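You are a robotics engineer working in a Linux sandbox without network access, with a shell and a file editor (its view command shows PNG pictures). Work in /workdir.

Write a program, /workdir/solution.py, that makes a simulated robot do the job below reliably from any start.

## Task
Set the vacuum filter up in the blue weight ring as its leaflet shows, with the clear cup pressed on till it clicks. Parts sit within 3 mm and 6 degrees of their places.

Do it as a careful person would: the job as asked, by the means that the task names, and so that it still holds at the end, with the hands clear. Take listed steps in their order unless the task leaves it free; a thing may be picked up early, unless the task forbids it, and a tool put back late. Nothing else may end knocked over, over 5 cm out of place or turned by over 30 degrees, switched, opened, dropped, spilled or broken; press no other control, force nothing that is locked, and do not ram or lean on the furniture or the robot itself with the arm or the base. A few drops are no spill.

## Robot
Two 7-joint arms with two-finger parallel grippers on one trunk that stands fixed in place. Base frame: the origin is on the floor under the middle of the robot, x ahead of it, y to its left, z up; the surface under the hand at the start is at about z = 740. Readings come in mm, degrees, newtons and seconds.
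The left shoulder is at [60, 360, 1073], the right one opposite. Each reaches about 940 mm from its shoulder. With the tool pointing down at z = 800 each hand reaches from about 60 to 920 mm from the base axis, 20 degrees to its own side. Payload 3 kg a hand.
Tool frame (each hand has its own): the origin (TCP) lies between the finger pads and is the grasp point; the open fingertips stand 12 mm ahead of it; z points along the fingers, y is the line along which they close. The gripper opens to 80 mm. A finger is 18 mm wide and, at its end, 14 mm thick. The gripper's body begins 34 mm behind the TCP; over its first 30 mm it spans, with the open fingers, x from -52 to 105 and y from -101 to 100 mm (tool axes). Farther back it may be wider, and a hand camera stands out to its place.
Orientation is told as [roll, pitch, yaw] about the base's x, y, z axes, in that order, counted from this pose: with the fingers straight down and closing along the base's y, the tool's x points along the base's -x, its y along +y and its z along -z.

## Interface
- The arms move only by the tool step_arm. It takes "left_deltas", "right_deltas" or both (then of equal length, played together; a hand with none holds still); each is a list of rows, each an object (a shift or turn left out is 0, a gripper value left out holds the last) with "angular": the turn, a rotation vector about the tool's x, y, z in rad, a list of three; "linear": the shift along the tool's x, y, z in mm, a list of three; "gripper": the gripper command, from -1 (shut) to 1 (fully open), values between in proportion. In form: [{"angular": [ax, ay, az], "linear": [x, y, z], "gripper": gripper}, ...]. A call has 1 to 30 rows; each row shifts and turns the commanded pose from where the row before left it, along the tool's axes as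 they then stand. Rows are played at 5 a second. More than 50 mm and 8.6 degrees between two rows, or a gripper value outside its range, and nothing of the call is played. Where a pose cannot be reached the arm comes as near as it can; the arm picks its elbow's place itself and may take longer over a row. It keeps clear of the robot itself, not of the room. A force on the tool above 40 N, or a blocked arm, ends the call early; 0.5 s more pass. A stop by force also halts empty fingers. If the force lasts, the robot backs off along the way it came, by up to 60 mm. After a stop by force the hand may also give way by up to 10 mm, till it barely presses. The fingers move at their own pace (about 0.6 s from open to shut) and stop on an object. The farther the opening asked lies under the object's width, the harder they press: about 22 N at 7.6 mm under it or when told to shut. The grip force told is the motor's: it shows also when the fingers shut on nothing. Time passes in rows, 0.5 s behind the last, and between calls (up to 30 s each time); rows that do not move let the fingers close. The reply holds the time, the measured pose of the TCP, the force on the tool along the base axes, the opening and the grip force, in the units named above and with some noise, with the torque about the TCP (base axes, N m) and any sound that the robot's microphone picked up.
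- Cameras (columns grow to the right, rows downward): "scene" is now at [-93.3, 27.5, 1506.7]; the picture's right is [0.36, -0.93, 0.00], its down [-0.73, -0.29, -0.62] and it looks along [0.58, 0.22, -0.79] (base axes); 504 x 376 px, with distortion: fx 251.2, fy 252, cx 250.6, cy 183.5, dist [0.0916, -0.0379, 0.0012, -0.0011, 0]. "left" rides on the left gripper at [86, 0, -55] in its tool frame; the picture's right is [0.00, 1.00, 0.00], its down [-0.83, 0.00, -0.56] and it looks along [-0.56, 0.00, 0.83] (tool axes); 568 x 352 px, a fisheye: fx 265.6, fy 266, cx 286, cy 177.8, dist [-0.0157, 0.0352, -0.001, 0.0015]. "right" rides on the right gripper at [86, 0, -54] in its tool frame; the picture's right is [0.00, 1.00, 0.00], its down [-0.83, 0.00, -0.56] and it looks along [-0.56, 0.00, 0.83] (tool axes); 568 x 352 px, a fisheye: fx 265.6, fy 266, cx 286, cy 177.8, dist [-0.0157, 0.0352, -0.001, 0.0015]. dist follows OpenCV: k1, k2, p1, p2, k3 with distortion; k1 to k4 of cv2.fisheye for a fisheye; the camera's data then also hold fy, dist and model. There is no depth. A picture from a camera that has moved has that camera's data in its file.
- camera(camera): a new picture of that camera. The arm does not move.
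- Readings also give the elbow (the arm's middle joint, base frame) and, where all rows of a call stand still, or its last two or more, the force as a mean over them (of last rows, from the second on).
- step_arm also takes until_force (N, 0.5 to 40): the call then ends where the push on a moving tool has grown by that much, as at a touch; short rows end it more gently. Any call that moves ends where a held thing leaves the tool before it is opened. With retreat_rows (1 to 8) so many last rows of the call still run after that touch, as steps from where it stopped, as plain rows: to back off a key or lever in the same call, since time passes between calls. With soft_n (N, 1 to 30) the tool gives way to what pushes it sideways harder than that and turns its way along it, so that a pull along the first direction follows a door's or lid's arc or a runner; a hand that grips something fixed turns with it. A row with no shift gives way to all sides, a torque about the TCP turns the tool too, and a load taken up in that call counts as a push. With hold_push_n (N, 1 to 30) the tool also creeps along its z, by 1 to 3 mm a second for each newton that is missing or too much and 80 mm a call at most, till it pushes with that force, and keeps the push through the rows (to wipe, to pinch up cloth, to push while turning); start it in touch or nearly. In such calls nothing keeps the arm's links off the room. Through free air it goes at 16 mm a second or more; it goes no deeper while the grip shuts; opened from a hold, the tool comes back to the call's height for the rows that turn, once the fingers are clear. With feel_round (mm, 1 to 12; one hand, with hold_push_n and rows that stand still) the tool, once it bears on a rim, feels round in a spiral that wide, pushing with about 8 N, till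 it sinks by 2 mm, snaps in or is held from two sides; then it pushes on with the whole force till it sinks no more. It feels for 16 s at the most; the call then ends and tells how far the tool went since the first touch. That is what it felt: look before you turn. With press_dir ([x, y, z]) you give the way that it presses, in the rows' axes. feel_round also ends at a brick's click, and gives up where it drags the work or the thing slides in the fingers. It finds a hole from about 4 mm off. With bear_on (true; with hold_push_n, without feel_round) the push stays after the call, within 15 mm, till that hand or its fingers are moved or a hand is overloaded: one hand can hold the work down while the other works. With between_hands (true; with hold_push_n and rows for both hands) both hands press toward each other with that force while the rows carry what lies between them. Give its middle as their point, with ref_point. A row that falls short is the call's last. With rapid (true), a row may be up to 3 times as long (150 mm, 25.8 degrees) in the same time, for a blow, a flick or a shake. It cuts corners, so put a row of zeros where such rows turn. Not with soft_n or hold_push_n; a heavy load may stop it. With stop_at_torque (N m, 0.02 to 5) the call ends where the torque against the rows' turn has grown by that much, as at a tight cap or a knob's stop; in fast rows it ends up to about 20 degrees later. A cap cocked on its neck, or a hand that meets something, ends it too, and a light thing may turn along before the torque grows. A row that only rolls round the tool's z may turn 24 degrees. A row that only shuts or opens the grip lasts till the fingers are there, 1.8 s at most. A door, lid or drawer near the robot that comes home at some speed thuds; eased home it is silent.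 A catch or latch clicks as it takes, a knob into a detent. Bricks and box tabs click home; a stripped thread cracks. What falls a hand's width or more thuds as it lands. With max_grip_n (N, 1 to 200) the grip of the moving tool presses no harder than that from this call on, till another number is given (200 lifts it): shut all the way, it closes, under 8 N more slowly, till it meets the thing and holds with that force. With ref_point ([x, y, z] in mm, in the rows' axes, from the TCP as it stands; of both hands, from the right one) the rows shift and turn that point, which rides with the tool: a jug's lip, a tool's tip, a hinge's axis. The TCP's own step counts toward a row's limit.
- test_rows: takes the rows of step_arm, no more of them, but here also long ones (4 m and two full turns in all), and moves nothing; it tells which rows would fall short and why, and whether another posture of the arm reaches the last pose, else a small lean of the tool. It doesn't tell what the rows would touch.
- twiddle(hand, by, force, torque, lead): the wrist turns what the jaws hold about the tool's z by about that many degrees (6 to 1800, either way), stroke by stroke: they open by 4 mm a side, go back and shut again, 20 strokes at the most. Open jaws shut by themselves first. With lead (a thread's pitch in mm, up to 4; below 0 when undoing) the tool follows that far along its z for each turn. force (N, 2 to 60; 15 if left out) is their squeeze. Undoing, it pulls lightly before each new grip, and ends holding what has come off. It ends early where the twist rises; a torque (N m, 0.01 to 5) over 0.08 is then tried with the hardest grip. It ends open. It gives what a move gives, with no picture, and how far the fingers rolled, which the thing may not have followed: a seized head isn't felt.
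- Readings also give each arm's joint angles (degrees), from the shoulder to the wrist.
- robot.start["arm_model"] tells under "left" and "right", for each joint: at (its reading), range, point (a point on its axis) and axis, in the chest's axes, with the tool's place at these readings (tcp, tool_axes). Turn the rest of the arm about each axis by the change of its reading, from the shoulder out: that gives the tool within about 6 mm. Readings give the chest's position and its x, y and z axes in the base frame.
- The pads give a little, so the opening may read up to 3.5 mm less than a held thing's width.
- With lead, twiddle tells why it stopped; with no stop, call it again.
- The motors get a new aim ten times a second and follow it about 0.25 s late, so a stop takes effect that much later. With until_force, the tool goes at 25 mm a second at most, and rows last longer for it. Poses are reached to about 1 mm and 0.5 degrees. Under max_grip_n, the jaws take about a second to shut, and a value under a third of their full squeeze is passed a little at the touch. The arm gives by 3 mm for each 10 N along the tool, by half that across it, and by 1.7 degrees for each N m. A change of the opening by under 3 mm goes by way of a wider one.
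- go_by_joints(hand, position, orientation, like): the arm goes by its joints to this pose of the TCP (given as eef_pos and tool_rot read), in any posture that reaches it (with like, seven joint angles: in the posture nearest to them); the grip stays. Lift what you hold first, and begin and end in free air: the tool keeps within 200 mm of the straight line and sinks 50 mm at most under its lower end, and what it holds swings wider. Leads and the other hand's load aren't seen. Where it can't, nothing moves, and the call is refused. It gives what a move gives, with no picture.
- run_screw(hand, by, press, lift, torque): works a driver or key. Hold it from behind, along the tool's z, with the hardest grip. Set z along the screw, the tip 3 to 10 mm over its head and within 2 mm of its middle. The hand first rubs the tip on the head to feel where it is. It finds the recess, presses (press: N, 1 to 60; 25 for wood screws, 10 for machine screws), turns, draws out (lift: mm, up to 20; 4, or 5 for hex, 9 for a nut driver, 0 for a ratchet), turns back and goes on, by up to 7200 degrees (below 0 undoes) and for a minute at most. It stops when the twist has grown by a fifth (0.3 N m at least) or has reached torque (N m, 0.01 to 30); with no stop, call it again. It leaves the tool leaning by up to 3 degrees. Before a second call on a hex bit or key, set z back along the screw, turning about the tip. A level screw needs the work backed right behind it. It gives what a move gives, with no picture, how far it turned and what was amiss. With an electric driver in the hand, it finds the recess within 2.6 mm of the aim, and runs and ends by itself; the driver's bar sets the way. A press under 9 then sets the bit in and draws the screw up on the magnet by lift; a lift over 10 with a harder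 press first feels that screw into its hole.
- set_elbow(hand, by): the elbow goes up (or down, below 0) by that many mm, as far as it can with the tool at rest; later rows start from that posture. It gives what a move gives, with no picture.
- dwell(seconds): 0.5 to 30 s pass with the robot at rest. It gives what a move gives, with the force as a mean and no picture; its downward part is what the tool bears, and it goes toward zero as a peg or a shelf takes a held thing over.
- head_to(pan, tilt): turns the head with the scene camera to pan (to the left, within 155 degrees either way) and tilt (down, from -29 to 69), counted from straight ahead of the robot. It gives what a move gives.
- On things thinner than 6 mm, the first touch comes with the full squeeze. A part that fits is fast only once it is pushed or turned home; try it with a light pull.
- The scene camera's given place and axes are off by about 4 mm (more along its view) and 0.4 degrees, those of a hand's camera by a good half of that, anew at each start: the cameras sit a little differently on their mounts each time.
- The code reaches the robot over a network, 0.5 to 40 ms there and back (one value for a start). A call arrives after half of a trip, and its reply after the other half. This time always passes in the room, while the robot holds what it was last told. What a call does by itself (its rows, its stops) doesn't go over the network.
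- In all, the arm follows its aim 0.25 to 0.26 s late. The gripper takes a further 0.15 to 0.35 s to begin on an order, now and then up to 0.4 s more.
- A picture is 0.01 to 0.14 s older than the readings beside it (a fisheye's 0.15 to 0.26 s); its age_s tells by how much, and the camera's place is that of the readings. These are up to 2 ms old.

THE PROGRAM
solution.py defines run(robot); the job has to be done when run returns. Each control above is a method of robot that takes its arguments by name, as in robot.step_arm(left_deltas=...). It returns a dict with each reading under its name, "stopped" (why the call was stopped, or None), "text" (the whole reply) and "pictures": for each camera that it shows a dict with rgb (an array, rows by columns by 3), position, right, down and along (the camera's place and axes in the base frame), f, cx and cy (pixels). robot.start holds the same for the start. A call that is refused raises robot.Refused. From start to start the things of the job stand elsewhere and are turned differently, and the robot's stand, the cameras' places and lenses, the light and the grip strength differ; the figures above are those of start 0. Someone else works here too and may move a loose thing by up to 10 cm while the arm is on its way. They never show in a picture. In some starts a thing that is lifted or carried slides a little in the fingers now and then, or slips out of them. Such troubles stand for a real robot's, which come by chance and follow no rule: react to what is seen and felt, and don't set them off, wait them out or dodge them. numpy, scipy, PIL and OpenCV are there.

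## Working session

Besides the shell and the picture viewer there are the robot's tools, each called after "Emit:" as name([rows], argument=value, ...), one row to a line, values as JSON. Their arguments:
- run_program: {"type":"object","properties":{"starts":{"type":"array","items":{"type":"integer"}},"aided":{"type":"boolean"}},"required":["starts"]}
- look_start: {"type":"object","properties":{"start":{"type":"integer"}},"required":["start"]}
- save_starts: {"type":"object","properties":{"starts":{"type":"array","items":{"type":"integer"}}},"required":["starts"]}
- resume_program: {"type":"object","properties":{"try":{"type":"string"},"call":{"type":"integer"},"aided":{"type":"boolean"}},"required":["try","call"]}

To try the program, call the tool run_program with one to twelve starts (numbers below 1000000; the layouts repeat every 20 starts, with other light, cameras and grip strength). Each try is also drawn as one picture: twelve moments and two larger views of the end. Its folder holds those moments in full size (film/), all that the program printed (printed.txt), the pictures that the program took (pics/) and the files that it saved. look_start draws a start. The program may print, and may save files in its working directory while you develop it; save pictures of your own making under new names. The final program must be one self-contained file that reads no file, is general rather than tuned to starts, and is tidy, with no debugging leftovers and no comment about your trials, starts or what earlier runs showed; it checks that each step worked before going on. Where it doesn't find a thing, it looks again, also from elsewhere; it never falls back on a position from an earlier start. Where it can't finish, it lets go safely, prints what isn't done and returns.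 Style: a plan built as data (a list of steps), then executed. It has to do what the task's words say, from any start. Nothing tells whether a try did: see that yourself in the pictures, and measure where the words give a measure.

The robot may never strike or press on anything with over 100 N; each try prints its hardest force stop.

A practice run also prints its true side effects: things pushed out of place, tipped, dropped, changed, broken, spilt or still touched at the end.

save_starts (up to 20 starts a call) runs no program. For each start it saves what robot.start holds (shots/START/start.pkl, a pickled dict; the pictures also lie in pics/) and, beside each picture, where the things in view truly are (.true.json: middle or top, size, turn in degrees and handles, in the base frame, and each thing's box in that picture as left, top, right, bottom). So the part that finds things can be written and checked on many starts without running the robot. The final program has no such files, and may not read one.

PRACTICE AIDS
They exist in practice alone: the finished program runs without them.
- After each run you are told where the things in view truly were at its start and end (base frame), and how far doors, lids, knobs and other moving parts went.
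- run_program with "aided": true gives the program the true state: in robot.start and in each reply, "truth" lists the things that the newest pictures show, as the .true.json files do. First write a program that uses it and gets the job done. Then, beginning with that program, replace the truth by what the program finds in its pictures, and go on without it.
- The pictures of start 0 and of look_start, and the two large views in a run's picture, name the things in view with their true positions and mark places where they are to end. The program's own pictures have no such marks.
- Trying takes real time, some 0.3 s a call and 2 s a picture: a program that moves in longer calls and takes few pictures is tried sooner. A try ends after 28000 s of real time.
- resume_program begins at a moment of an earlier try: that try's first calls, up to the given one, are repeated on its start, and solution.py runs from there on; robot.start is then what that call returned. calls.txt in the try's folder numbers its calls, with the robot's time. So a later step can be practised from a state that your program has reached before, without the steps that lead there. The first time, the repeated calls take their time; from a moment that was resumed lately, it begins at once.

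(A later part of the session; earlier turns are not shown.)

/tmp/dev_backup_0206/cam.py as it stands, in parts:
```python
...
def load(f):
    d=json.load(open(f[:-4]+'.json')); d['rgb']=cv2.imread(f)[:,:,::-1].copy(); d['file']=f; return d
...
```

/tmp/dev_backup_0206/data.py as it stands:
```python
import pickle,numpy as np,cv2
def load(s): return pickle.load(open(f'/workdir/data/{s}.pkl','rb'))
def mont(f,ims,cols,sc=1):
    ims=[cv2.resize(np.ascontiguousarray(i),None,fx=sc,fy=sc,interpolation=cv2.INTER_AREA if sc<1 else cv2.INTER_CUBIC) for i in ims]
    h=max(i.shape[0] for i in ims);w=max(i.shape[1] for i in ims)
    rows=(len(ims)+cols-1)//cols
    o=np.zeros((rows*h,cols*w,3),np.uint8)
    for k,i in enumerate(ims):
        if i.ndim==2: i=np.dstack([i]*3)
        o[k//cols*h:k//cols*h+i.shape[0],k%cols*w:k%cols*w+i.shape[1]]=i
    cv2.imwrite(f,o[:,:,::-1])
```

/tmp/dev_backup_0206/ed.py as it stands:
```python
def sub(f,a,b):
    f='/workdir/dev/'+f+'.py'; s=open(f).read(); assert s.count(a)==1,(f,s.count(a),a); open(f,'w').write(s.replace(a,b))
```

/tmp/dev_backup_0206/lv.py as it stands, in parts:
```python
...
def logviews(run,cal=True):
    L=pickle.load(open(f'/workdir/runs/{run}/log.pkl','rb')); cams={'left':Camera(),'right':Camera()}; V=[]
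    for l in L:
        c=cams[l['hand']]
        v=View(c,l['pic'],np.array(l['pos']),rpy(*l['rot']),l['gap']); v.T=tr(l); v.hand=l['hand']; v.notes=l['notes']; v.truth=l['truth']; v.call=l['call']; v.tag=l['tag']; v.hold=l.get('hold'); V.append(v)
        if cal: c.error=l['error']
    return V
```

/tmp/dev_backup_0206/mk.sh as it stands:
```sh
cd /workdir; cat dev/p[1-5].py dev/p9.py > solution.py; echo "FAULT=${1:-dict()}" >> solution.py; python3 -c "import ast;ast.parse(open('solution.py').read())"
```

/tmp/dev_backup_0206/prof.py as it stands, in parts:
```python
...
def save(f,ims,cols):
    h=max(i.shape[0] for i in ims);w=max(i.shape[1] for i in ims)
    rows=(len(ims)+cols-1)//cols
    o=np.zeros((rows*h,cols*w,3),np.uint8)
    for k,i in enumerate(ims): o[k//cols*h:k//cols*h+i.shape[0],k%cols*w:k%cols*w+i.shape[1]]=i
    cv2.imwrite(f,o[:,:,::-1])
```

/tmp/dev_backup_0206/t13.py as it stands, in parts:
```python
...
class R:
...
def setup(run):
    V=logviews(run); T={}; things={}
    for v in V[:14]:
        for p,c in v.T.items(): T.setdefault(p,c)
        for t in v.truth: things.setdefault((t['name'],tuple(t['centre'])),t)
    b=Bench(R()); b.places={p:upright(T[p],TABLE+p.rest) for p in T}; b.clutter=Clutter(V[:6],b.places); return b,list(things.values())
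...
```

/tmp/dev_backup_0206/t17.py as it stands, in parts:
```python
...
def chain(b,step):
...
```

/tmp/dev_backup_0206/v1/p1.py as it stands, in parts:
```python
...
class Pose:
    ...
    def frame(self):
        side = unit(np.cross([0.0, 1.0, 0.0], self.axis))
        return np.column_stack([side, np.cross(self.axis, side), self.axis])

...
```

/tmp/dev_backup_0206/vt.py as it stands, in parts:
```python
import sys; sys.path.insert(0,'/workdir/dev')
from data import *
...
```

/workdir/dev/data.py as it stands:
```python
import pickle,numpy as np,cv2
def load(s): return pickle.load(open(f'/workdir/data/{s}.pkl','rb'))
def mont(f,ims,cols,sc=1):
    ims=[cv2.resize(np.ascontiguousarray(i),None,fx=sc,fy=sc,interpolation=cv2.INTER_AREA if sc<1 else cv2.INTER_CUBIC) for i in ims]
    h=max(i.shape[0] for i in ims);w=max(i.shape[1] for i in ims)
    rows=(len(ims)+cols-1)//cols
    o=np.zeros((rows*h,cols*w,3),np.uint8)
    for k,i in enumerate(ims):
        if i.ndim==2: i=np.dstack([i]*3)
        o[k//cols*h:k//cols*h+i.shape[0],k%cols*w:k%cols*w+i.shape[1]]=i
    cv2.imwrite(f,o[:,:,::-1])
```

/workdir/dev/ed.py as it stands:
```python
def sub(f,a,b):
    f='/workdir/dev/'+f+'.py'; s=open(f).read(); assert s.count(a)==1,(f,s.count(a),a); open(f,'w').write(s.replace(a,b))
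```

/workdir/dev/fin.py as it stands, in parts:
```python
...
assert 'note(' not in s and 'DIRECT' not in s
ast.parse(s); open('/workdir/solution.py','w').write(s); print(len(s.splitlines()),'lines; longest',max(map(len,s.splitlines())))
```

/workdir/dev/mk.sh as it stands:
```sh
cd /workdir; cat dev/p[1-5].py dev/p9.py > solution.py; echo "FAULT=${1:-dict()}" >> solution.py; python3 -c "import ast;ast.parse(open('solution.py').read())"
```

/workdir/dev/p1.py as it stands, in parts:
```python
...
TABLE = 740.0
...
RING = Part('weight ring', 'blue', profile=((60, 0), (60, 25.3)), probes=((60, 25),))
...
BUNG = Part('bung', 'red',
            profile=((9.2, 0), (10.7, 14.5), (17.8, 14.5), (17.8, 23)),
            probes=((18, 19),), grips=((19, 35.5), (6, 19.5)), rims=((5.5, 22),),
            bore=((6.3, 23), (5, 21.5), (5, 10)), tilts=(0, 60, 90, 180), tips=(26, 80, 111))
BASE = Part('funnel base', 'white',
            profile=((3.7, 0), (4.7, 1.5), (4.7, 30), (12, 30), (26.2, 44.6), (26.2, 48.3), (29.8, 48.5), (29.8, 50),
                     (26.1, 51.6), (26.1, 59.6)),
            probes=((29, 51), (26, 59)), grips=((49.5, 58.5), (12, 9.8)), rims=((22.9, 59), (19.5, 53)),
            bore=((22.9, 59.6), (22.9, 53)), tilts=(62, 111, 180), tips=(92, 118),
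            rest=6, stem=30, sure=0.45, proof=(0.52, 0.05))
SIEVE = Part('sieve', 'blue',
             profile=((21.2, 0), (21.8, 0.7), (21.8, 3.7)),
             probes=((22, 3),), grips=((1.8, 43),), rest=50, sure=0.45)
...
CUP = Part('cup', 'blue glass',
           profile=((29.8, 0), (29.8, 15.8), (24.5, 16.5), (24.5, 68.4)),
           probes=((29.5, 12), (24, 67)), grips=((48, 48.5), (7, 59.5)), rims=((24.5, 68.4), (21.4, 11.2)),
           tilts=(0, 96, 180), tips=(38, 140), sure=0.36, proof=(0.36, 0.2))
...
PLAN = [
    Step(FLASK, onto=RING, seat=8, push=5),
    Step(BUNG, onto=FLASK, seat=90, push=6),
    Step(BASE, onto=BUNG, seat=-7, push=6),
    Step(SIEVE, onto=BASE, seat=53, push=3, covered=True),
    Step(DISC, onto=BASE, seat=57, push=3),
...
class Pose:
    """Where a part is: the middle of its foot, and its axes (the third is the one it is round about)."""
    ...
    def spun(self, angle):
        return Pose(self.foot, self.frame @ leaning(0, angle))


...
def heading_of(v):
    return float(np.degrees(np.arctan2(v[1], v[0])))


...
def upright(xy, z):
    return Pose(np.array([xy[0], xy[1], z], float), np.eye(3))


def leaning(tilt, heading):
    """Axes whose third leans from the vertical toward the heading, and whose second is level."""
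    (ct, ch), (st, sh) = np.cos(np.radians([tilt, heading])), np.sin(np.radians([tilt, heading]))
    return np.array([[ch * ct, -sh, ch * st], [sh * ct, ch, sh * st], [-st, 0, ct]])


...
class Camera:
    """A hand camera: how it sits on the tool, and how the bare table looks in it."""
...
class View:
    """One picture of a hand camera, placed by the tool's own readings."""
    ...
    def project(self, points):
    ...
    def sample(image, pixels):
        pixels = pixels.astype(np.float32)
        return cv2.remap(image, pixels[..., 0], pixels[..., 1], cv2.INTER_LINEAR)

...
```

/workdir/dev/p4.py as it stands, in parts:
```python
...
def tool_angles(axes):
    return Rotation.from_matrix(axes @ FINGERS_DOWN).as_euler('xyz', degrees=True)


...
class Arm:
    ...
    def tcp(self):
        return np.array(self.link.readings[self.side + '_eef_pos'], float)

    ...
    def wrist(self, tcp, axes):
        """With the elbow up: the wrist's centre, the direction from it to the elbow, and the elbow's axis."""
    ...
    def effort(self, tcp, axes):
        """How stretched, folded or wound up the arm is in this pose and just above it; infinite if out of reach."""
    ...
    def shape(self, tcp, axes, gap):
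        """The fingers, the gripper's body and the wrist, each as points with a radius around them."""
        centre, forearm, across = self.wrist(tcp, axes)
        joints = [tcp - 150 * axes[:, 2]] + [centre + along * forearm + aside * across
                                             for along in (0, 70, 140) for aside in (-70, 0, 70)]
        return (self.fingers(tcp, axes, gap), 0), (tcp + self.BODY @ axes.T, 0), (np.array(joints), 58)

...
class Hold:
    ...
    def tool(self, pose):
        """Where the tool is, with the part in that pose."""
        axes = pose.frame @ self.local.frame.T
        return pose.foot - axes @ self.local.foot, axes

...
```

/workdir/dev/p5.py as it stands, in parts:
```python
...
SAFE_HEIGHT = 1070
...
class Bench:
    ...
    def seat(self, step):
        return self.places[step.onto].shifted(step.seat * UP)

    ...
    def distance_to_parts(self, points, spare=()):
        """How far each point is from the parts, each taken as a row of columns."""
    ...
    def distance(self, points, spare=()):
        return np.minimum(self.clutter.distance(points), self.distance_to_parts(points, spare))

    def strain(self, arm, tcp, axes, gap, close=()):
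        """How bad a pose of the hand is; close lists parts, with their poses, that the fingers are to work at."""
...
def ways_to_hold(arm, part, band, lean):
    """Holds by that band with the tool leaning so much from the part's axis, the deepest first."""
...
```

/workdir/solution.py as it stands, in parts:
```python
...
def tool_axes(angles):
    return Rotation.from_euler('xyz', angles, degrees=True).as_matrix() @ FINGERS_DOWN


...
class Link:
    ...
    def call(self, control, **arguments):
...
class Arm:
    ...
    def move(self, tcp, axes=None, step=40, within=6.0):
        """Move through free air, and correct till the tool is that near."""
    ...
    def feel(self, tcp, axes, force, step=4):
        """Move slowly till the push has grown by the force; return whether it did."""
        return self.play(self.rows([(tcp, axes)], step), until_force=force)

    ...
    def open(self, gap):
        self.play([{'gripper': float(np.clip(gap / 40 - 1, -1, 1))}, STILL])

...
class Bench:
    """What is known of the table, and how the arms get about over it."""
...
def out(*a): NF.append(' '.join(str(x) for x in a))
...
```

View /workdir/runs/037_start130/film.png

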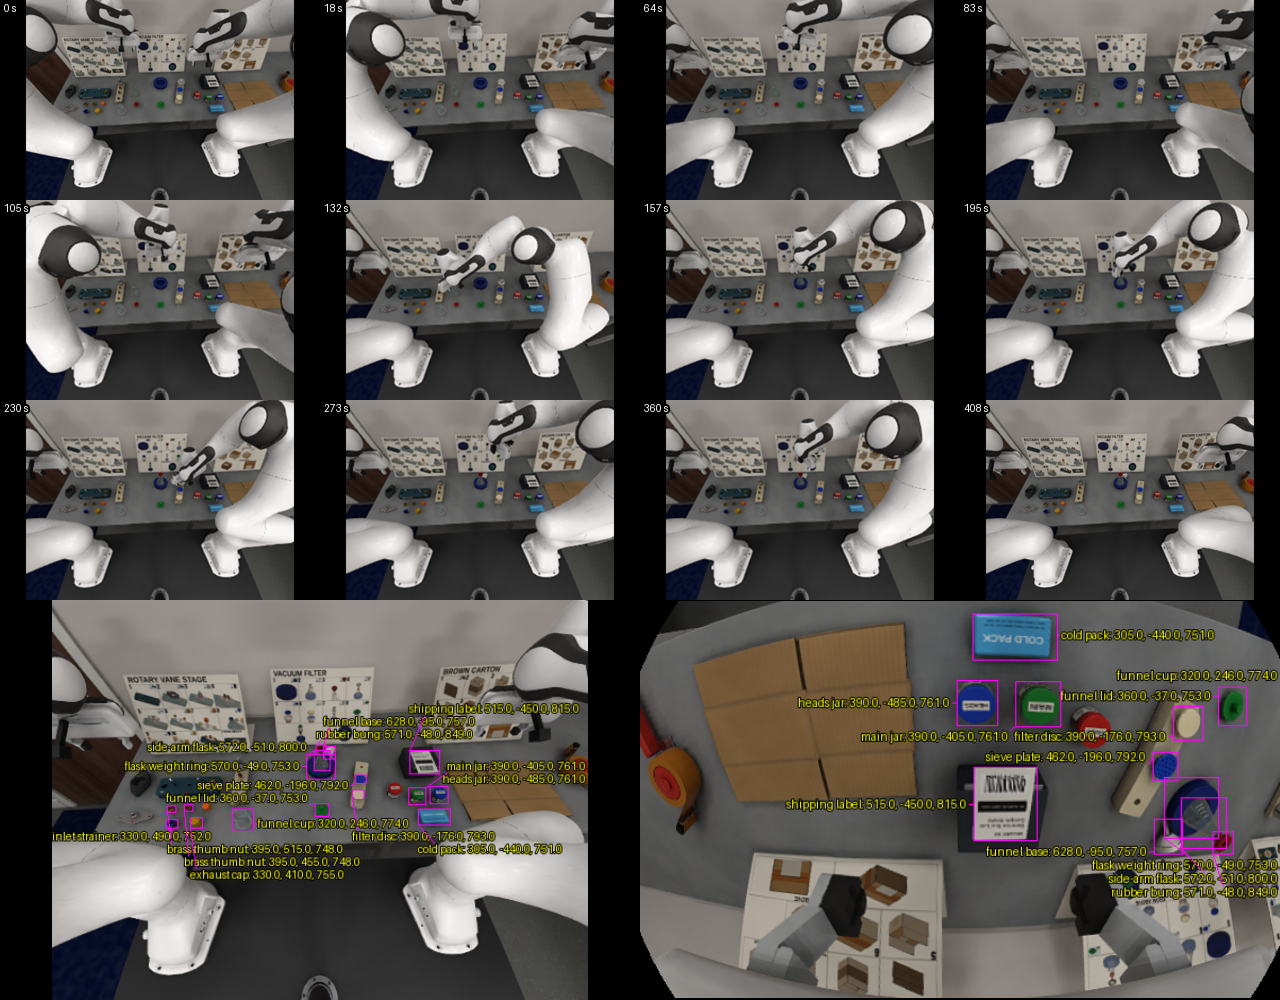

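```bash
cd /workdir; cat dev/p[1-5].py > solution.py; cat >> solution.py <<'E'

import pickle
def note(*a,**k): pass
def run(robot):
    b=Bench(robot); L,R=b.arms; out=[]
    R.move(np.array([480,-250,1080.]),tool_axes([0,0,0]))
    L.move(np.array([480,200,1080.]),tool_axes([0,0,-90]))
    L.move(np.array([480,130,960.]),tool_axes([0,-56,-90]))
    for gap,ang in ((60,(0,0,0)),(60,(0,0,45)),(60,(0,0,90)),(60,(0,-50,90)),(0,(0,0,90)),(60,(0,0,-90)),(60,(0,45,-90))):
        try:
            R.move(np.array([480,-100,980.]),tool_axes(ang)); R.open(gap); b.link.call('dwell',seconds=1)
            p=b.link.call('camera',camera='left')['pictures']['left']; out.append((dict(p),L.tcp,L.axes,R.tcp,R.axes,R.gap))
        except Setback as e: print(e)
    pickle.dump(out,open('hand.pkl','wb'))
E
```

```text
(no output)
```

Emit:
run_program(starts=[3], aided=true)

```text
start 3: the program ran to its end; ended at 47 s after 31 calls; force stops 0; side effects: none; picture: runs/038_start3/film.png
truly, at the start (base frame, mm): flask weight ring middle [542.0, -41.0, 753.0], turned -71.0 degrees; side-arm flask middle [427.0, 104.0, 792.0], turned 29.0 degrees; rubber bung middle [421.0, -87.0, 751.0], turned -22.0 degrees; funnel base middle [592.0, -214.0, 776.0], turned -98.0 degrees; sieve plate middle [515.0, -203.0, 792.0], turned -98.0 degrees; filter disc middle [441.0, -193.0, 793.0], turned -98.0 degrees; funnel lid middle [320.0, 135.0, 753.0], turned -162.0 degrees; funnel cup middle [318.0, -93.0, 774.0], turned 64.0 degrees; tails jar middle [420.0, -325.0, 761.0], turned -90.0 degrees; shipping label middle [515.0, -450.0, 815.0], turned -90.0 degrees; main jar middle [390.0, -405.0, 761.0], turned -90.0 degrees; funnel stand middle [515.0, -203.0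, 765.0], turned -98.0 degrees; label feeder middle [541.0, -450.0, 777.0], turned -90.0 degrees; heads jar middle [390.0, -485.0, 761.0], turned -90.0 degrees; pump vane middle [522.0, 280.0, 771.0], turned -90.0 degrees; cold pack middle [305.0, -440.0, 751.0], turned -90.0 degrees
truly, at the end (base frame, mm): flask weight ring middle [542.0, -41.0, 753.0], turned -71.0 degrees; side-arm flask middle [427.0, 104.0, 792.0], turned 29.0 degrees; rubber bung middle [421.0, -87.0, 751.0], turned -22.0 degrees; funnel base middle [592.0, -214.0, 776.0], turned -98.0 degrees; sieve plate middle [515.0, -203.0, 792.0], turned -98.0 degrees; filter disc middle [441.0, -193.0, 793.0], turned -98.0 degrees; funnel lid middle [320.0, 135.0, 753.0], turned -162.0 degrees; funnel cup middle [318.0, -93.0, 774.0], turned 64.0 degrees; pump vane middle [475.0, 280.0, 771.0], turned -90.0 degrees; pump vane middle [522.0, 280.0, 771.0], turned -90.0 degrees; funnel stand middle [515.0, -203.0, 765.0], turned -98.0 degrees; exhaust poppet middle [426.0, 280.0, 757.0], turned -90.0 degrees; slotted rotor middle [574.0, 280.0, 782.0], turned -90.0 degrees; rotor stand middle [500.0, 280.0, 753.0], turned -90.0 degrees; tails jar middle [420.0, -325.0, 761.0], turned -90.0 degrees; vacuum filter leaflet middle [754.0, -11.0, 873.0], turned -85.0 degrees
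```

```bash
cd /workdir; cat > dev/t22.py <<'E'
import sys,pickle; sys.path.insert(0,'/workdir/dev')
from vt import *
from PIL import Image
H=pickle.load(open('/workdir/runs/038_start3/hand.pkl','rb')); ims=[]
cam=Camera(); cam.table_rgb=np.ones(3,np.float32)*100
for pic,lt,la,rt,ra,gap in H:
    v=View(cam,pic,lt,la,80); n=np.abs(ra.T@(v.eye-rt)); print(gap,ra.T@(v.eye-rt))
    # rectify on the tool plane most facing the camera
    k=int(np.argmax(n)); a,b={0:(1,2),1:(0,2),2:(0,1)}[k]
    u=np.arange(-140,140,.66); w=np.arange(-230,50,.66) if k<2 else np.arange(-140,140,.66)
    P=np.zeros((len(w),len(u),3)); P[...,a]=u[None]; P[...,b]=w[:,None]
    if k==2: P[...,2]=-40
    im=np.clip(v.sample(v.rgb,v.project(rt+P@ra.T))*1.4,0,255).astype(np.uint8).copy()
    for t in range(-200,140,20):
        x=int((t-u[0])/.66); y=int((t-w[0])/.66); c=(255,0,0) if t%100==0 else (0,200,255)
        for yy in range(0,len(w),6): cv2.circle(im,(x,yy),0,c)
        for xx in range(0,len(u),6): cv2.circle(im,(xx,y),0,c)
    cv2.putText(im,'xyz'[a]+'xyz'[b]+' eye %s'%(ra.T@(v.eye-rt)).round(),(5,15),0,.5,(255,255,0)); ims.append(im)
while len(ims)%3: ims.append(ims[0]*0)
Image.fromarray(np.vstack([np.hstack(ims[i:i+3]) for i in range(0,len(ims),3)])).save('/workdir/dev/a.png')
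E
python3 dev/t22.py
```

```text
59.9 [ -0.04 323.06  61.19]
59.9 [-228.03  228.89   60.49]
59.9 [-322.95    0.27   61.55]
59.9 [-162.91   -0.7   285.17]
0.3 [-322.75    0.73   61.15]
59.5 [322.66  -0.35  60.49]
59.5 [184.98  -0.17 271.61]
```

View /workdir/dev/a.png

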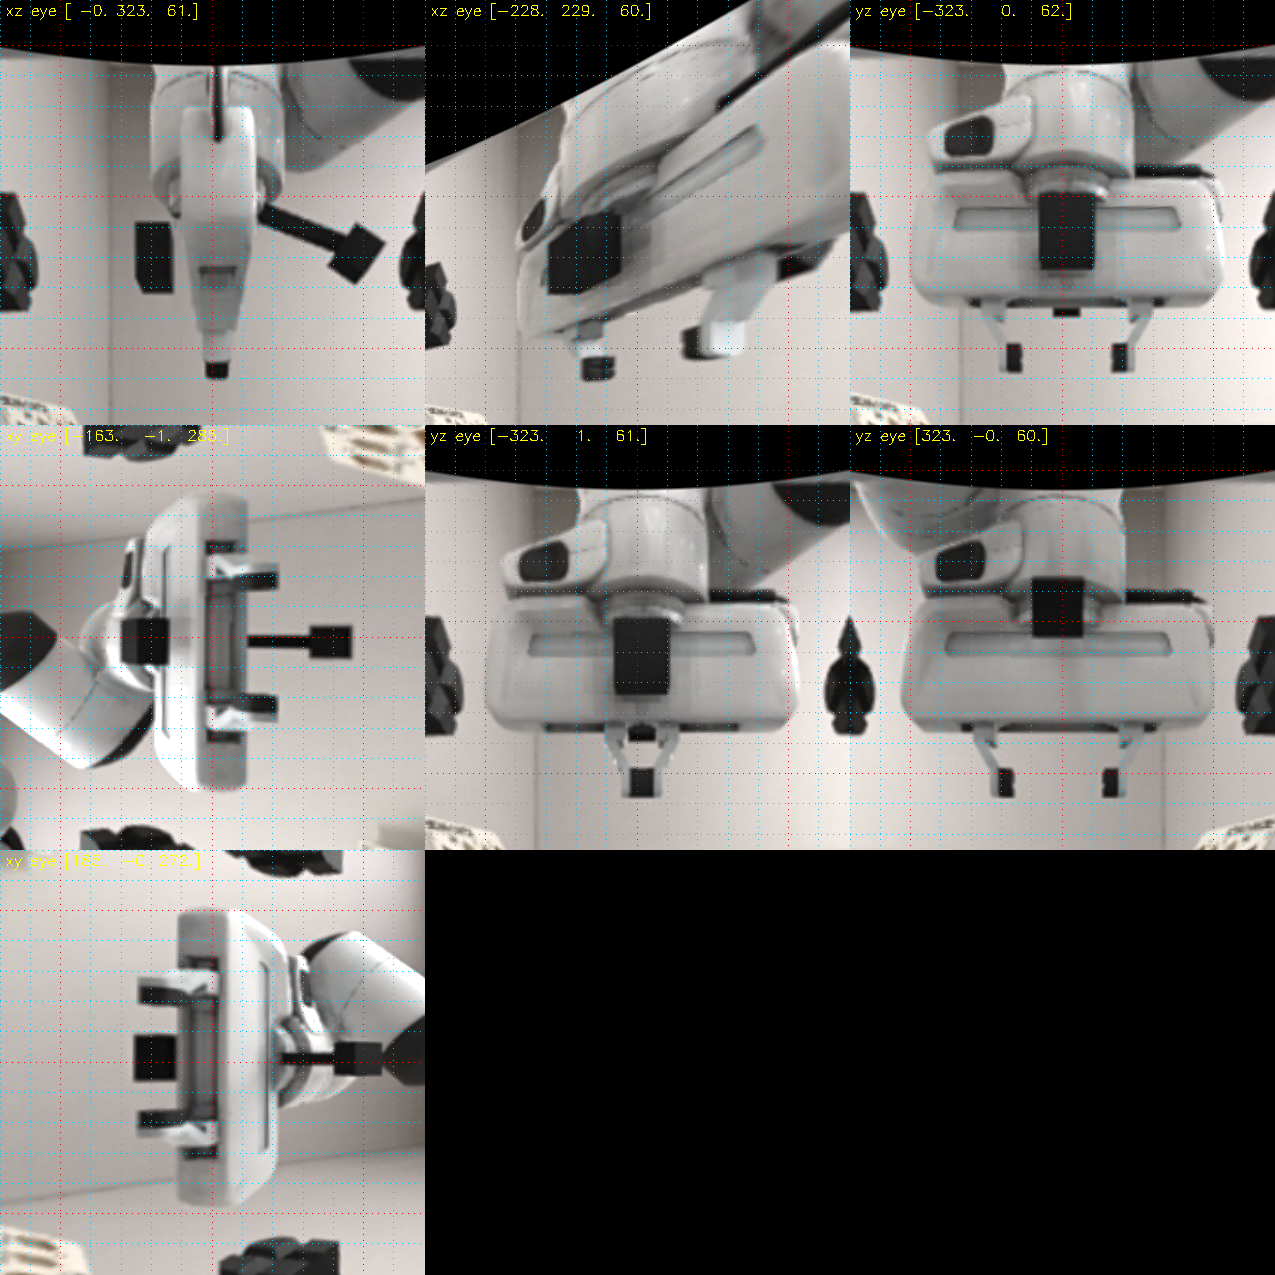

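```bash
cd /workdir/dev; mkdir -p v5; cp p[1-59].py v5/; cat > x.py <<'E'
from ed import sub
sub('p4',"""    BODY = np.array([(x, y, z) for x in np.linspace(-52, 105, 12) for y in np.linspace(-101, 101, 15)
                     for z in (-34, -64, -94) if z == -34 or x in (-52, 105) or abs(y) == 101])
    FINGER = np.array([(x, y, z) for x in (-9, 0, 9) for y, z in ((0, 12), (14, 12), (18, -4), (30, -18), (45, -30))])
""","""    FINGER = np.array([(x, y, z) for x in (-9, 0, 9) for y, z in ((0, 12), (14, 12), (16, -4), (25, -18), (34, -30))])
    HOUSING = [(side * x, y, z) for x, z in ((7, -34), (21, -34), (27, -55), (32, -80), (32, -110), (32, -145))
               for side in (-1, 1) for y in np.linspace(-102, 102, 17)]
    FITTINGS = [(x, y, z) for x, z in ((-37, -35), (-53, -35), (-53, -60), (-53, -85), (45, -72), (60, -66),
                                       (73, -54), (95, -40), (109, -68), (90, -86)) for y in (-17, 0, 17)]
    BODY = np.array(HOUSING + FITTINGS)
""")
E
python3 x.py; R="030_start100 030_start101 030_start103 030_start106 030_start111"
cat > t23.py <<'E'
import sys
src=open('/workdir/dev/t17.py').read().split('rng=np.random')[0]; exec(src)
def case(run,part,foot,tilt,head,moved={}):
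    b,things=setup(run)
    for step in PLAN:
        if step.part is part: break
        b.places[step.part]=b.seat(step); b.stack.append(step.part)
    b.places[part]=Pose(np.array(foot,float),leaning(tilt,head)); b.places.update(moved); t0=time.time(); print(run,part.name,*chain(b,step),'%.0f s'%(time.time()-t0))
case('037_start130',BASE,(603.5,-103.6,743.5),62,19)
case('037_start135',SIEVE,(413.8,-66.9,740),0,0,{CUP:upright((561,136),740)})
case('037_start135',BUNG,(452.3,12.4,748.2),60,70)
case('034_start110',SIEVE,(522.8,-124,740),0,0)
E
(timeout 570 python3 t18.py 1 on,ring,stand $R > /tmp/snew.txt 2>&1 &) ; python3 t23.py; sleep 400; cut -c1-10 /tmp/snew.txt | awk '{print $1,$2}' | sort | uniq -c; grep FAIL /tmp/snew.txt | cut -c1-110
```

```text
037_start130 funnel base ["NONE near [('weight ring', 64), ('flask', 64), ('bung', 64)]"] False 3 s
037_start135 sieve ['dire 22.4 0 w43'] True 2 s
037_start135 bung ["NONE near [('weight ring', 81), ('flask', 81), ('cup', 75)]"] False 2 s
034_start110 sieve ['dire 60.4 10 w43'] True 1 s
      1 FAIL on
      1 FAIL ring
      2 FAIL stand
     10 ok on
     19 ok ring
     18 ok stand
FAIL stand start100 flask tilt 101 [  56. -119.   24.] NONE near [('funnel base', 66), ('sieve', 88)]
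FAIL stand start101 flask tilt 92 [-20. -82.  31.] NONE near [('weight ring', 116), ('funnel base', 64), ('sie
FAIL on start103 bung tilt 60 [  3. -52.  39.] NONE near [('weight ring', 56), ('flask', 56), ('funnel base', 
FAIL ring start103 sieve tilt 0 [-18. -84.   2.] NONE near [('weight ring', 86), ('flask', 86), ('bung', 86), 
```

```bash
cd /workdir/dev; cat > t19.py <<'E'
import sys
src=open('/workdir/dev/t17.py').read().split('rng=np.random')[0]; exec(src)
def why(run,part,foot,tilt,head,moved={}):
    b,things=setup(run)
    for step in PLAN:
        if step.part is part: break
        b.places[step.part]=b.seat(step); b.stack.append(step.part)
    pose=Pose(np.array(foot,float),leaning(tilt,head)); b.places[part]=pose; b.places.update(moved); res=[]
    print(run,part.name,'ring',b.places[RING].foot)
    for arm,band,lean in product(b.arms,part.grips,range(-180,180,10)):
        for ahead,hold in ways_to_hold(arm,part,band,lean):
          for spin in range(0,360,10):
            sp=pose.spun(spin)
            if abs(sp.frame[2,1])>.12: continue
            t=hold.tool(sp); sh=arm.shape(*t,hold.opening)
            if t[1][2,2]>-.3: continue
            room=[b.distance_to_parts(p,[part]).min()-r for p,r in sh]; tab=[p[:,2].min()-TABLE-r for p,r in sh]
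            cl=[b.clutter.distance(p).min()-r for p,r in sh]; me=[part.distance(sp,p).min() for p,r in sh]
            res.append((min(room[0]-1,room[1]-1,room[2]-1,tab[0]-.5,tab[1]-4,tab[2]-3,me[1]-3),arm.effort(*t),arm.side,band[1],lean,ahead,tool_angles(t[1]).round(),np.round(room),np.round(tab),np.round(cl),'strain %.0f'%b.strain(arm,*t,hold.opening,[(part,sp)])))
    res.sort(key=lambda r:-r[0])
    for r in res[:2]+[r for r in res if r[1]<np.inf][:6]: print('  %.1f eff %.1f'%r[:2],*r[2:])
if __name__=='__main__':
    V=logviews('037_start130'); n=[t for v in V for t in v.notes if t[0]=='identify'][-1]; h=heading_of(n[3][:,2]); print(h)
    why('037_start130',BASE,(603.5,-103.6,743.5),62,h)
E
python3 t19.py
```

```text
19.39800670406313
037_start130 funnel base ring [570. -49. 740.]
  -0.3 eff inf left 58.5 -10 10.8 [ 0. 52. 19.] [ 1. 34. 62.] [19. 13. 68.] [ 14. -52. -57.] strain inf
  -0.3 eff inf right 58.5 -10 10.8 [ 0. 52. 19.] [ 1. 34. 71.] [19. 13. 68.] [ 14. -52. -57.] strain inf
  -0.6 eff 2.2 right 58.5 -30 10.8 [ 0. 32. 19.] [ 0. 15. 75.] [ 21.  37. 105.] [25. -5. -3.] strain inf
  -0.7 eff 0.6 right 58.5 -40 10.8 [-0. 22. 19.] [ 0. 14. 61.] [ 22.  49. 118.] [31.  8. 23.] strain inf
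  -0.7 eff 2.1 left 58.5 -50 10.8 [ 0. 12. 19.] [ 0.  7. 47.] [ 24.  61. 126.] [32. 19. 49.] strain inf
  -0.7 eff 0.0 right 58.5 -50 10.8 [ 0. 12. 19.] [ 0.  7. 47.] [ 24.  61. 126.] [32. 19. 49.] strain inf
  -0.7 eff 3.3 left 58.5 50 10.8 [   0.  -12. -161.] [ 0.  7. 47.] [ 24.  57. 126.] [ 32. -18.  49.] strain inf
  -2.2 eff 1.3 left 58.5 -60 10.8 [ 0.  2. 19.] [ 0. -1. 36.] [ 25.  71. 129.] [33. 27. 73.] strain inf
```

```bash
cd /workdir/dev; cat > x.py <<'E'
from ed import sub
sub('p4',"""        return min(self.width + 22, 80)
""","""        return min(self.width + 22, 80)

    @property
    def least_opening(self):
        return min(self.width + 11, 80)
""")
sub('p5',"cost = bench.strain(hold.arm, *tool, hold.opening, close + [(part, spun)])","cost = bench.strain(hold.arm, *tool, hold.least_opening, close + [(part, spun)])")
sub('p5',"arm.open(min(hold.width + 11, hold.opening) if cramped else hold.opening)","arm.open(hold.least_opening if cramped else hold.opening)")
sub('p5',"        cost = bench.strain(arm, tcp, axes, hold.opening, [(part, pose)]) if hold.width < 68 else np.inf","        cost = bench.strain(arm, tcp, axes, hold.least_opening, [(part, pose)]) if hold.width < 68 else np.inf")
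E
python3 x.py; R="030_start100 030_start101 030_start103 030_start106 030_start111";  R2="030_start113 030_start114 030_start116 030_start117 030_start118"
(timeout 540 python3 t18.py 1 on,ring,stand $R > /tmp/snew.txt 2>&1 &) ; python3 t23.py; timeout 480 python3 t18.py 2 on,ring,stand $R2 > /tmp/snew2.txt 2>&1; sleep 20; cat /tmp/snew.txt /tmp/snew2.txt | cut -c1-10 | awk '{print $1,$2}' | sort | uniq -c; cat /tmp/snew.txt /tmp/snew2.txt | grep FAIL | cut -c1-170
```

```text
037_start130 funnel base ["NONE near [('weight ring', 64), ('flask', 64), ('bung', 64)]"] False 4 s
037_start135 sieve ['dire 22.4 0 w43'] True 2 s
037_start135 bung ["NONE near [('weight ring', 81), ('flask', 81), ('cup', 75)]"] False 4 s
034_start110 sieve ['dire 46.4 0 w43'] True 3 s
      1  
      4 FAIL on
      2 FAIL ring
      3 FAIL stand
     20 ok on
     41 ok ring
     39 ok standgrep: (standard input): binary file matches
```

```bash
cd /workdir/dev; pgrep -af t18 | head; cat /tmp/snew.txt /tmp/snew2.txt | grep -a FAIL | cut -c1-170; diff v5/p5.py p5.py; timeout 200 python3 t19.py
```

```text
FAIL stand start101 flask tilt 92 [-20. -82.  31.] NONE near [('weight ring', 116), ('funnel base', 64), ('sieve', 63), ('filter disc', 125)]
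FAIL on start101 bung tilt 90 [-41.  22.  43.] NONE near [('weight ring', 45), ('flask', 45)]
FAIL on start103 bung tilt 60 [  3. -52.  39.] NONE near [('weight ring', 56), ('flask', 56), ('funnel base', 123), ('sieve', 114)]
FAIL ring start103 sieve tilt 0 [-18. -84.   2.] NONE near [('weight ring', 86), ('flask', 86), ('bung', 86), ('filter disc', 107), ('funnel base', 86)]
FAIL on start106 bung tilt 60 [-9. 51. 39.] NONE near [('weight ring', 54), ('flask', 54)]
FAIL stand start114 funnel base tilt 62 [-16. -99.  18.] NONE near [('weight ring', 116), ('sieve', 52), ('filter disc', 104), ('flask', 116), ('bung', 116)]
FAIL on start114 lid tilt 138 [ -4. -46.  41.] NONE near [('weight ring', 52), ('flask', 52), ('bung', 52), ('funnel base', 52), ('sieve', 52), ('filter disc', 52), ('cup
FAIL stand start116 funnel base tilt 62 [-211. -157.   18.] NONE near [('sieve', 116), ('filter disc', 50)]
FAIL ring start116 lid tilt 138 [108.  15.  15.] NONE near [('weight ring', 108), ('flask', 108), ('cup', 108), ('bung', 108), ('funnel base', 108), ('sieve', 108), ('fil
363c363
<             cost = bench.strain(hold.arm, *tool, hold.opening, close + [(part, spun)])
---
>             cost = bench.strain(hold.arm, *tool, hold.least_opening, close + [(part, spun)])
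413c413
<         cost = bench.strain(arm, tcp, axes, hold.opening, [(part, pose)]) if hold.width < 68 else np.inf
---
>         cost = bench.strain(arm, tcp, axes, hold.least_opening, [(part, pose)]) if hold.width < 68 else np.inf
451c451
<     arm.open(min(hold.width + 11, hold.opening) if cramped else hold.opening)
---
>     arm.open(hold.least_opening if cramped else hold.opening)
19.39800670406313
037_start130 funnel base ring [570. -49. 740.]
  -0.3 eff inf left 58.5 -10 10.8 [ 0. 52. 19.] [ 1. 34. 62.] [19. 13. 68.] [ 14. -52. -57.] strain inf
  -0.3 eff inf right 58.5 -10 10.8 [ 0. 52. 19.] [ 1. 34. 71.] [19. 13. 68.] [ 14. -52. -57.] strain inf
  -0.6 eff 2.2 right 58.5 -30 10.8 [ 0. 32. 19.] [ 0. 15. 75.] [ 21.  37. 105.] [25. -5. -3.] strain inf
  -0.7 eff 0.6 right 58.5 -40 10.8 [-0. 22. 19.] [ 0. 14. 61.] [ 22.  49. 118.] [31.  8. 23.] strain inf
  -0.7 eff 2.1 left 58.5 -50 10.8 [ 0. 12. 19.] [ 0.  7. 47.] [ 24.  61. 126.] [32. 19. 49.] strain inf
  -0.7 eff 0.0 right 58.5 -50 10.8 [ 0. 12. 19.] [ 0.  7. 47.] [ 24.  61. 126.] [32. 19. 49.] strain inf
  -0.7 eff 3.3 left 58.5 50 10.8 [   0.  -12. -161.] [ 0.  7. 47.] [ 24.  57. 126.] [ 32. -18.  49.] strain inf
  -2.2 eff 1.3 left 58.5 -60 10.8 [ 0.  2. 19.] [ 0. -1. 36.] [ 25.  71. 129.] [33. 27. 73.] strain inf
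```

```bash
cd /workdir/dev; sed -i 's/hold.opening/hold.least_opening/g' t19.py; timeout 200 python3 t19.py
```

```text
19.39800670406313
037_start130 funnel base ring [570. -49. 740.]
  -0.3 eff inf left 58.5 -10 10.8 [ 0. 52. 19.] [ 1. 34. 62.] [19. 13. 68.] [ 15. -52. -57.] strain inf
  -0.3 eff inf right 58.5 -10 10.8 [ 0. 52. 19.] [ 1. 34. 71.] [19. 13. 68.] [ 15. -52. -57.] strain inf
  -0.6 eff 2.2 right 58.5 -30 10.8 [ 0. 32. 19.] [ 0. 15. 75.] [ 21.  37. 105.] [28. -5. -3.] strain inf
  -0.7 eff 0.6 right 58.5 -40 10.8 [-0. 22. 19.] [ 0. 14. 61.] [ 22.  49. 118.] [32.  8. 23.] strain inf
  -0.7 eff 2.1 left 58.5 -50 10.8 [ 0. 12. 19.] [ 0.  7. 47.] [ 24.  61. 126.] [33. 19. 49.] strain inf
  -0.7 eff 0.0 right 58.5 -50 10.8 [ 0. 12. 19.] [ 0.  7. 47.] [ 24.  61. 126.] [33. 19. 49.] strain inf
  -0.7 eff 3.3 left 58.5 50 10.8 [   0.  -12. -161.] [ 0.  7. 47.] [ 24.  57. 126.] [ 33. -18.  49.] strain inf
  -2.2 eff 1.3 left 58.5 -60 10.8 [ 0.  2. 19.] [ 0. -1. 36.] [ 25.  71. 129.] [34. 27. 73.] strain inf
```

```bash
cd /workdir; sed -n '309,318p' runs/037_start132/calls.txt; cat dev/p[1-5].py > solution.py; cat >> solution.py <<'E'

def note(*a,**k): pass
def run(robot):
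    b=Bench(robot); L,R=b.arms
    def show(t): r=b.link.readings; print(t,r['left_eef_pos'],r['left_tool_rot'],r['left_elbow'],r['left_joint angles'],L.twisted)
    show('start'); t,a=L.tcp,L.axes
    r=b.link.call('set_elbow',hand='left',by=250); show('elbow'); print(r['text'][:200])
    try: print(L.feel(np.array([658.8,188.3,772.]),a,3))
    except Setback as e: print(e,b.link.readings['stopped'])
    show('down')
    r=b.link.call('set_elbow',hand='left',by=250); show('elbow')
E
```

```text
309 625.4 s step_arm
310 626.9 s step_arm
311 628.0 s step_arm
312 629.1 s step_arm
313 630.6 s step_arm
314 631.9 s step_arm
315 637.5 s test_rows
316 639.8 s step_arm
317 646.4 s step_arm
318 647.9 s step_arm
```

Emit:
resume_program(try="037_start132", call=314, aided=true)

```text
start 132: the program ran to its end; ended at 638 s after 3 calls; force stops 0; side effects: vf flask is still touched; picture: runs/039_start132/film.png
truly, at the start (base frame, mm): flask weight ring middle [522.0, 8.0, 753.0], turned 6.0 degrees; side-arm flask middle [579.0, 244.0, 792.0], turned 79.0 degrees; rubber bung middle [364.0, 50.0, 751.0], turned -91.0 degrees; funnel base middle [612.0, -135.0, 776.0], turned -87.0 degrees; sieve plate middle [534.0, -139.0, 792.0], turned -87.0 degrees; filter disc middle [459.0, -143.0, 793.0], turned -87.0 degrees; funnel lid middle [355.0, -21.0, 753.0], turned -147.0 degrees; funnel cup middle [429.0, 146.0, 774.0], turned 94.0 degrees; shipping label middle [565.0, -400.0, 815.0], turned -90.0 degrees; label feeder middle [591.0, -400.0, 777.0], turned -90.0 degrees; tails jar middle [470.0, -275.0, 761.0], turned -90.0 degrees; main jar middle [440.0, -355.0, 761.0], turned -90.0 degrees; heads jar middle [440.0, -435.0, 761.0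], turned -90.0 degrees; funnel stand middle [534.0, -139.0, 765.0], turned -87.0 degrees; pump vane middle [572.0, 330.0, 771.0], turned -90.0 degrees; pump vane middle [525.0, 330.0, 771.0], turned -90.0 degrees
truly, at the end (base frame, mm): flask weight ring middle [522.0, 8.0, 753.0], turned 6.0 degrees; side-arm flask middle [528.0, 12.0, 804.0], turned 140.0 degrees; rubber bung middle [319.0, 47.0, 751.0], turned -73.0 degrees; funnel base middle [612.0, -135.0, 776.0], turned -87.0 degrees; sieve plate middle [534.0, -139.0, 792.0], turned -87.0 degrees; filter disc middle [459.0, -143.0, 793.0], turned -87.0 degrees; funnel lid middle [355.0, -21.0, 753.0], turned -147.0 degrees; funnel cup middle [429.0, 146.0, 774.0], turned 94.0 degrees; exhaust poppet middle [476.0, 330.0, 757.0], turned -90.0 degrees; pump vane middle [525.0, 330.0, 771.0], turned -90.0 degrees; funnel stand middle [534.0, -139.0, 765.0], turned -87.0 degrees; rotor stand middle [550.0, 330.0, 753.0], turned -90.0 degrees; pump vane middle [572.0, 330.0, 771.0], turned -90.0 degrees; slotted rotor middle [624.0, 330.0, 782.0], turned -90.0 degrees; heads jar middle [440.0, -435.0, 761.0], turned -90.0 degrees; shipping label middle [565.0, -400.0, 815.0], turned -90.0 degrees
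truly, parts that move: brown carton left bottom flap turns from 90 (shut) to 0 (open) degrees: 0 at the start, 0 to 0 on the way, 0 at the end; brown carton left wall turns from 90 (shut) to 0 (open) degrees: 2 at the start, 2 to 2 on the way, 2 at the end; brown carton front bottom flap turns from 90 (shut) to 0 (open) degrees: 0 at the start, 0 to 0 on the way, 0 at the end
start [391.6, 89.6, 782.8] [-0.1, 40.0, -130.6] [30.2, 112.1, 1281.7] [-68.2, -41.2, 125.3, 144.2, -11.1, 25.0, -59.4] True
elbow [391.9, 89.5, 783.9] [-0.1, 40.1, -130.6] [125.2, 161.3, 1324.4] [-96.0, -26.6, 147.0, 141.2, -47.2, 35.1, -34.4] True
time_s: 632.1
left_eef_pos: [391.9, 89.5, 783.9]
left_tool_rot: [-0.1, 40.1, -130.6]
left_ft_force: [0.5, 0.6, -0.5]
left_wrist_torque: [-0.01, 0.0, -0.03]
left_finger_gap: 0.0
left_grip_force: 21.9
l
True
down [454.1, 96.1, 780.1] [0.0, 40.0, -130.6] [141.4, 142.4, 1303.5] [-98.4, -32.8, 142.6, 135.4, -43.5, 30.4, -42.4] True
elbow [454.1, 96.9, 779.2] [0.0, 40.1, -130.6] [156.2, 155.0, 1308.5] [-103.1, -31.4, 146.8, 135.0, -47.6, 32.2, -39.7] True
```

```bash
cd /workdir; sed -n '316,322p' runs/037_start132/calls.txt; python3 - <<'E'
s=open('/workdir/solution.py').read()
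s=s[:s.rindex('def run(robot):')]+'''def run(robot):
    b=Bench(robot); L,R=b.arms
    def show(t): r=b.link.readings; print(t,r['left_eef_pos'],r['left_tool_rot'],r['left_elbow'],r['left_joint angles'],L.twisted)
    show('start'); t,a=L.tcp,L.axes
    if np.linalg.norm(t[:2]-[658.8,188.3])>10: return
    for k in range(2):
        try: L.move(np.array([658.8,188.3,797.]),a,30); print(L.feel(np.array([658.8,188.3,772.]),a,3))
        except Setback as e: print(e,b.link.readings['stopped'])
        show('down')
        L.move(t,a,30); b.link.call('set_elbow',hand='left',by=250); show('elbow')
'''
open('/workdir/solution.py','w').write(s)
E
```

```text
316 639.8 s step_arm
317 646.4 s step_arm
318 647.9 s step_arm
319 649.4 s step_arm
320 651.4 s step_arm
321 652.9 s step_arm
322 653.8 s step_arm
```

Emit:
resume_program(try="037_start132", call=317, aided=true)

```text
start 132: the program ran to its end; ended at 645 s after 0 calls; force stops 0; side effects: none; picture: runs/040_start132/film.png
truly, at the start (base frame, mm): flask weight ring middle [522.0, 8.0, 753.0], turned 6.0 degrees; side-arm flask middle [579.0, 244.0, 792.0], turned 79.0 degrees; rubber bung middle [364.0, 50.0, 751.0], turned -91.0 degrees; funnel base middle [612.0, -135.0, 776.0], turned -87.0 degrees; sieve plate middle [534.0, -139.0, 792.0], turned -87.0 degrees; filter disc middle [459.0, -143.0, 793.0], turned -87.0 degrees; funnel lid middle [355.0, -21.0, 753.0], turned -147.0 degrees; funnel cup middle [429.0, 146.0, 774.0], turned 94.0 degrees; shipping label middle [565.0, -400.0, 815.0], turned -90.0 degrees; label feeder middle [591.0, -400.0, 777.0], turned -90.0 degrees; tails jar middle [470.0, -275.0, 761.0], turned -90.0 degrees; main jar middle [440.0,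 -355.0, 761.0], turned -90.0 degrees; heads jar middle [440.0, -435.0, 761.0], turned -90.0 degrees; funnel stand middle [534.0, -139.0, 765.0], turned -87.0 degrees; pump vane middle [572.0, 330.0, 771.0], turned -90.0 degrees; pump vane middle [525.0, 330.0, 771.0], turned -90.0 degrees
truly, at the end (base frame, mm): flask weight ring middle [522.0, 8.0, 753.0], turned 6.0 degrees; side-arm flask middle [520.0, 10.0, 800.0], turned 142.0 degrees; rubber bung middle [319.0, 47.0, 751.0], turned -73.0 degrees; funnel base middle [612.0, -135.0, 776.0], turned -87.0 degrees; sieve plate middle [534.0, -139.0, 792.0], turned -87.0 degrees; filter disc middle [459.0, -143.0, 793.0], turned -87.0 degrees; funnel lid middle [355.0, -21.0, 753.0], turned -147.0 degrees; funnel cup middle [429.0, 146.0, 774.0], turned 94.0 degrees; slotted rotor middle [624.0, 330.0, 782.0], turned -90.0 degrees; pump vane middle [572.0, 330.0, 771.0], turned -90.0 degrees; pump vane middle [525.0, 330.0, 771.0], turned -90.0 degrees; rotor stand middle [550.0, 330.0, 753.0], turned -90.0 degrees; exhaust poppet middle [476.0, 330.0, 757.0], turned -90.0 degrees; vacuum filter leaflet middle [846.0, -73.0, 873.0], turned -84.0 degrees; heads jar middle [440.0, -435.0, 761.0], turned -90.0 degrees; shipping label middle [565.0, -400.0, 815.0], turned -90.0 degrees
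truly, parts that move: brown carton left bottom flap turns from 90 (shut) to 0 (open) degrees: 0 at the start, 0 to 0 on the way, 0 at the end
start [634.6, 171.4, 876.9] [-0.2, -23.5, 24.6] [148.2, 94.1, 1242.3] [-93.2, -51.5, 115.6, 122.4, 58.2, 28.5, 11.8] True
```

Emit:
resume_program(try="037_start132", call=318, aided=true)

```text
start 132: the program ran to its end; ended at 660 s after 8 calls; force stops 0; side effects: none; picture: runs/041_start132/film.png
truly, at the start (base frame, mm): flask weight ring middle [522.0, 8.0, 753.0], turned 6.0 degrees; side-arm flask middle [579.0, 244.0, 792.0], turned 79.0 degrees; rubber bung middle [364.0, 50.0, 751.0], turned -91.0 degrees; funnel base middle [612.0, -135.0, 776.0], turned -87.0 degrees; sieve plate middle [534.0, -139.0, 792.0], turned -87.0 degrees; filter disc middle [459.0, -143.0, 793.0], turned -87.0 degrees; funnel lid middle [355.0, -21.0, 753.0], turned -147.0 degrees; funnel cup middle [429.0, 146.0, 774.0], turned 94.0 degrees; shipping label middle [565.0, -400.0, 815.0], turned -90.0 degrees; label feeder middle [591.0, -400.0, 777.0], turned -90.0 degrees; tails jar middle [470.0, -275.0, 761.0], turned -90.0 degrees; main jar middle [440.0, -355.0, 761.0], turned -90.0 degrees; heads jar middle [440.0, -435.0, 761.0], turned -90.0 degrees; funnel stand middle [534.0, -139.0, 765.0], turned -87.0 degrees; pump vane middle [572.0, 330.0, 771.0], turned -90.0 degrees; pump vane middle [525.0, 330.0, 771.0], turned -90.0 degrees
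truly, at the end (base frame, mm): flask weight ring middle [522.0, 8.0, 753.0], turned 6.0 degrees; side-arm flask middle [521.0, 10.0, 800.0], turned 142.0 degrees; rubber bung middle [319.0, 47.0, 751.0], turned -73.0 degrees; funnel base middle [612.0, -135.0, 776.0], turned -87.0 degrees; sieve plate middle [534.0, -139.0, 792.0], turned -87.0 degrees; filter disc middle [459.0, -143.0, 793.0], turned -87.0 degrees; funnel lid middle [355.0, -21.0, 753.0], turned -147.0 degrees; funnel cup middle [429.0, 146.0, 774.0], turned 94.0 degrees; slotted rotor middle [624.0, 330.0, 782.0], turned -90.0 degrees; pump vane middle [572.0, 330.0, 771.0], turned -90.0 degrees; rotor stand middle [550.0, 330.0, 753.0], turned -90.0 degrees; pump vane middle [525.0, 330.0, 771.0], turned -90.0 degrees; exhaust poppet middle [476.0, 330.0, 757.0], turned -90.0 degrees; vacuum filter leaflet middle [846.0, -73.0, 873.0], turned -84.0 degrees; heads jar middle [440.0, -435.0, 761.0], turned -90.0 degrees; shipping label middle [565.0, -400.0, 815.0], turned -90.0 degrees
truly, parts that move: brown carton left bottom flap turns from 90 (shut) to 0 (open) degrees: 0 at the start, 0 to 0 on the way, 0 at the end
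start [657.1, 188.8, 876.9] [-0.1, -30.0, 39.9] [147.2, 72.1, 1193.7] [-92.3, -62.6, 111.4, 118.3, 55.5, 32.4, 31.7] True
the left hand has met something stopped in row 7 (left hand): the arm was blocked (forearm on something outside); the commanded pose is now the measured one
down [664.4, 184.7, 780.2] [-1.1, -30.1, 40.7] [178.6, 64.4, 1140.6] [-100.0, -69.8, 122.7, 112.2, 62.3, 25.1, 32.1] True
elbow [656.6, 189.6, 877.7] [0.4, -30.1, 39.6] [229.8, 224.5, 1319.2] [-129.3, -28.5, 146.8, 121.1, -30.5, 23.2, 89.5] True
False
down [659.2, 188.5, 770.4] [-0.2, -29.9, 40.0] [264.0, 172.0, 1245.7] [-127.5, -45.9, 145.4, 117.5, -19.2, 11.2, 87.8] True
elbow [658.7, 187.3, 873.7] [-0.2, -30.0, 40.0] [233.5, 227.5, 1317.7] [-131.4, -28.8, 148.9, 120.5, -31.8, 22.8, 90.8] True
```

```bash
cd /workdir/dev; cat > x.py <<'E'
from ed import sub
sub('p4','''    def open(self, gap):
''','''    def raise_elbow(self):
        """Bring the elbow back up if it has swung aside, where it would take the forearm near things."""
        centre, forearm, _ = self.wrist(self.tcp, self.axes)
        sag = centre[2] + self.FOREARM * forearm[2] - self.link.readings[self.side + '_elbow'][2]
        note('sag', None, None, self.side, round(sag), self.twisted, self.tcp)
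        if sag > 80:
            self.link.call('set_elbow', hand=self.side, by=float(sag))

    def open(self, gap):
''')
sub('p5','''        arm.move(np.r_[tcp[:2], height], axes, step)
        arm.move(tcp, axes, step)
''','''        arm.move(np.r_[tcp[:2], height], axes, step)
        if tcp[2] < SAFE_HEIGHT - 50:
            arm.raise_elbow()
        arm.move(tcp, axes, step)
''')
E
python3 x.py; python3 - <<'E'
from t13 import *
b=Bench(R()); L,Rr=b.arms
for a,t,r,e in ((L,[657.1,188.8,876.9],[-0.1,-30,39.9],[147.2,72.1,1193.7]),(L,[656.6,189.6,877.7],[.4,-30,39.6],[229.8,224.5,1319.2]),(L,[391.6,89.6,782.8],[0,40,-130.6],[30.2,112.1,1281.7]),(L,[419.2,433.4,1046.5],[0,0,0],[-27.2,334.8,1388.4]),(Rr,[485.2,3.1,1063.5],[0,0,0],[134.7,-295.7,1384.6])):
    c,f,_=a.wrist(np.array(t),tool_axes(r)); print(c+393*f,e)
E
sh mk.sh "dict(drop={'flask':.45,'bung':.45,'funnel base':.45,'sieve':.3,'filter disc':.3,'cup':.45,'lid':.45},where=(0.1,0.95),seed=7)"
```

```text
[ 253.44  276.03 1322.92] [147.2, 72.1, 1193.7]
[ 252.89  276.15 1323.38] [229.8, 224.5, 1319.2]
[ 175.62  187.44 1325.56] [30.2, 112.1, 1281.7]
[ -29.13  341.79 1387.09] [-27.2, 334.8, 1388.4]
[ 132.57 -298.03 1385.77] [134.7, -295.7, 1384.6]
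```

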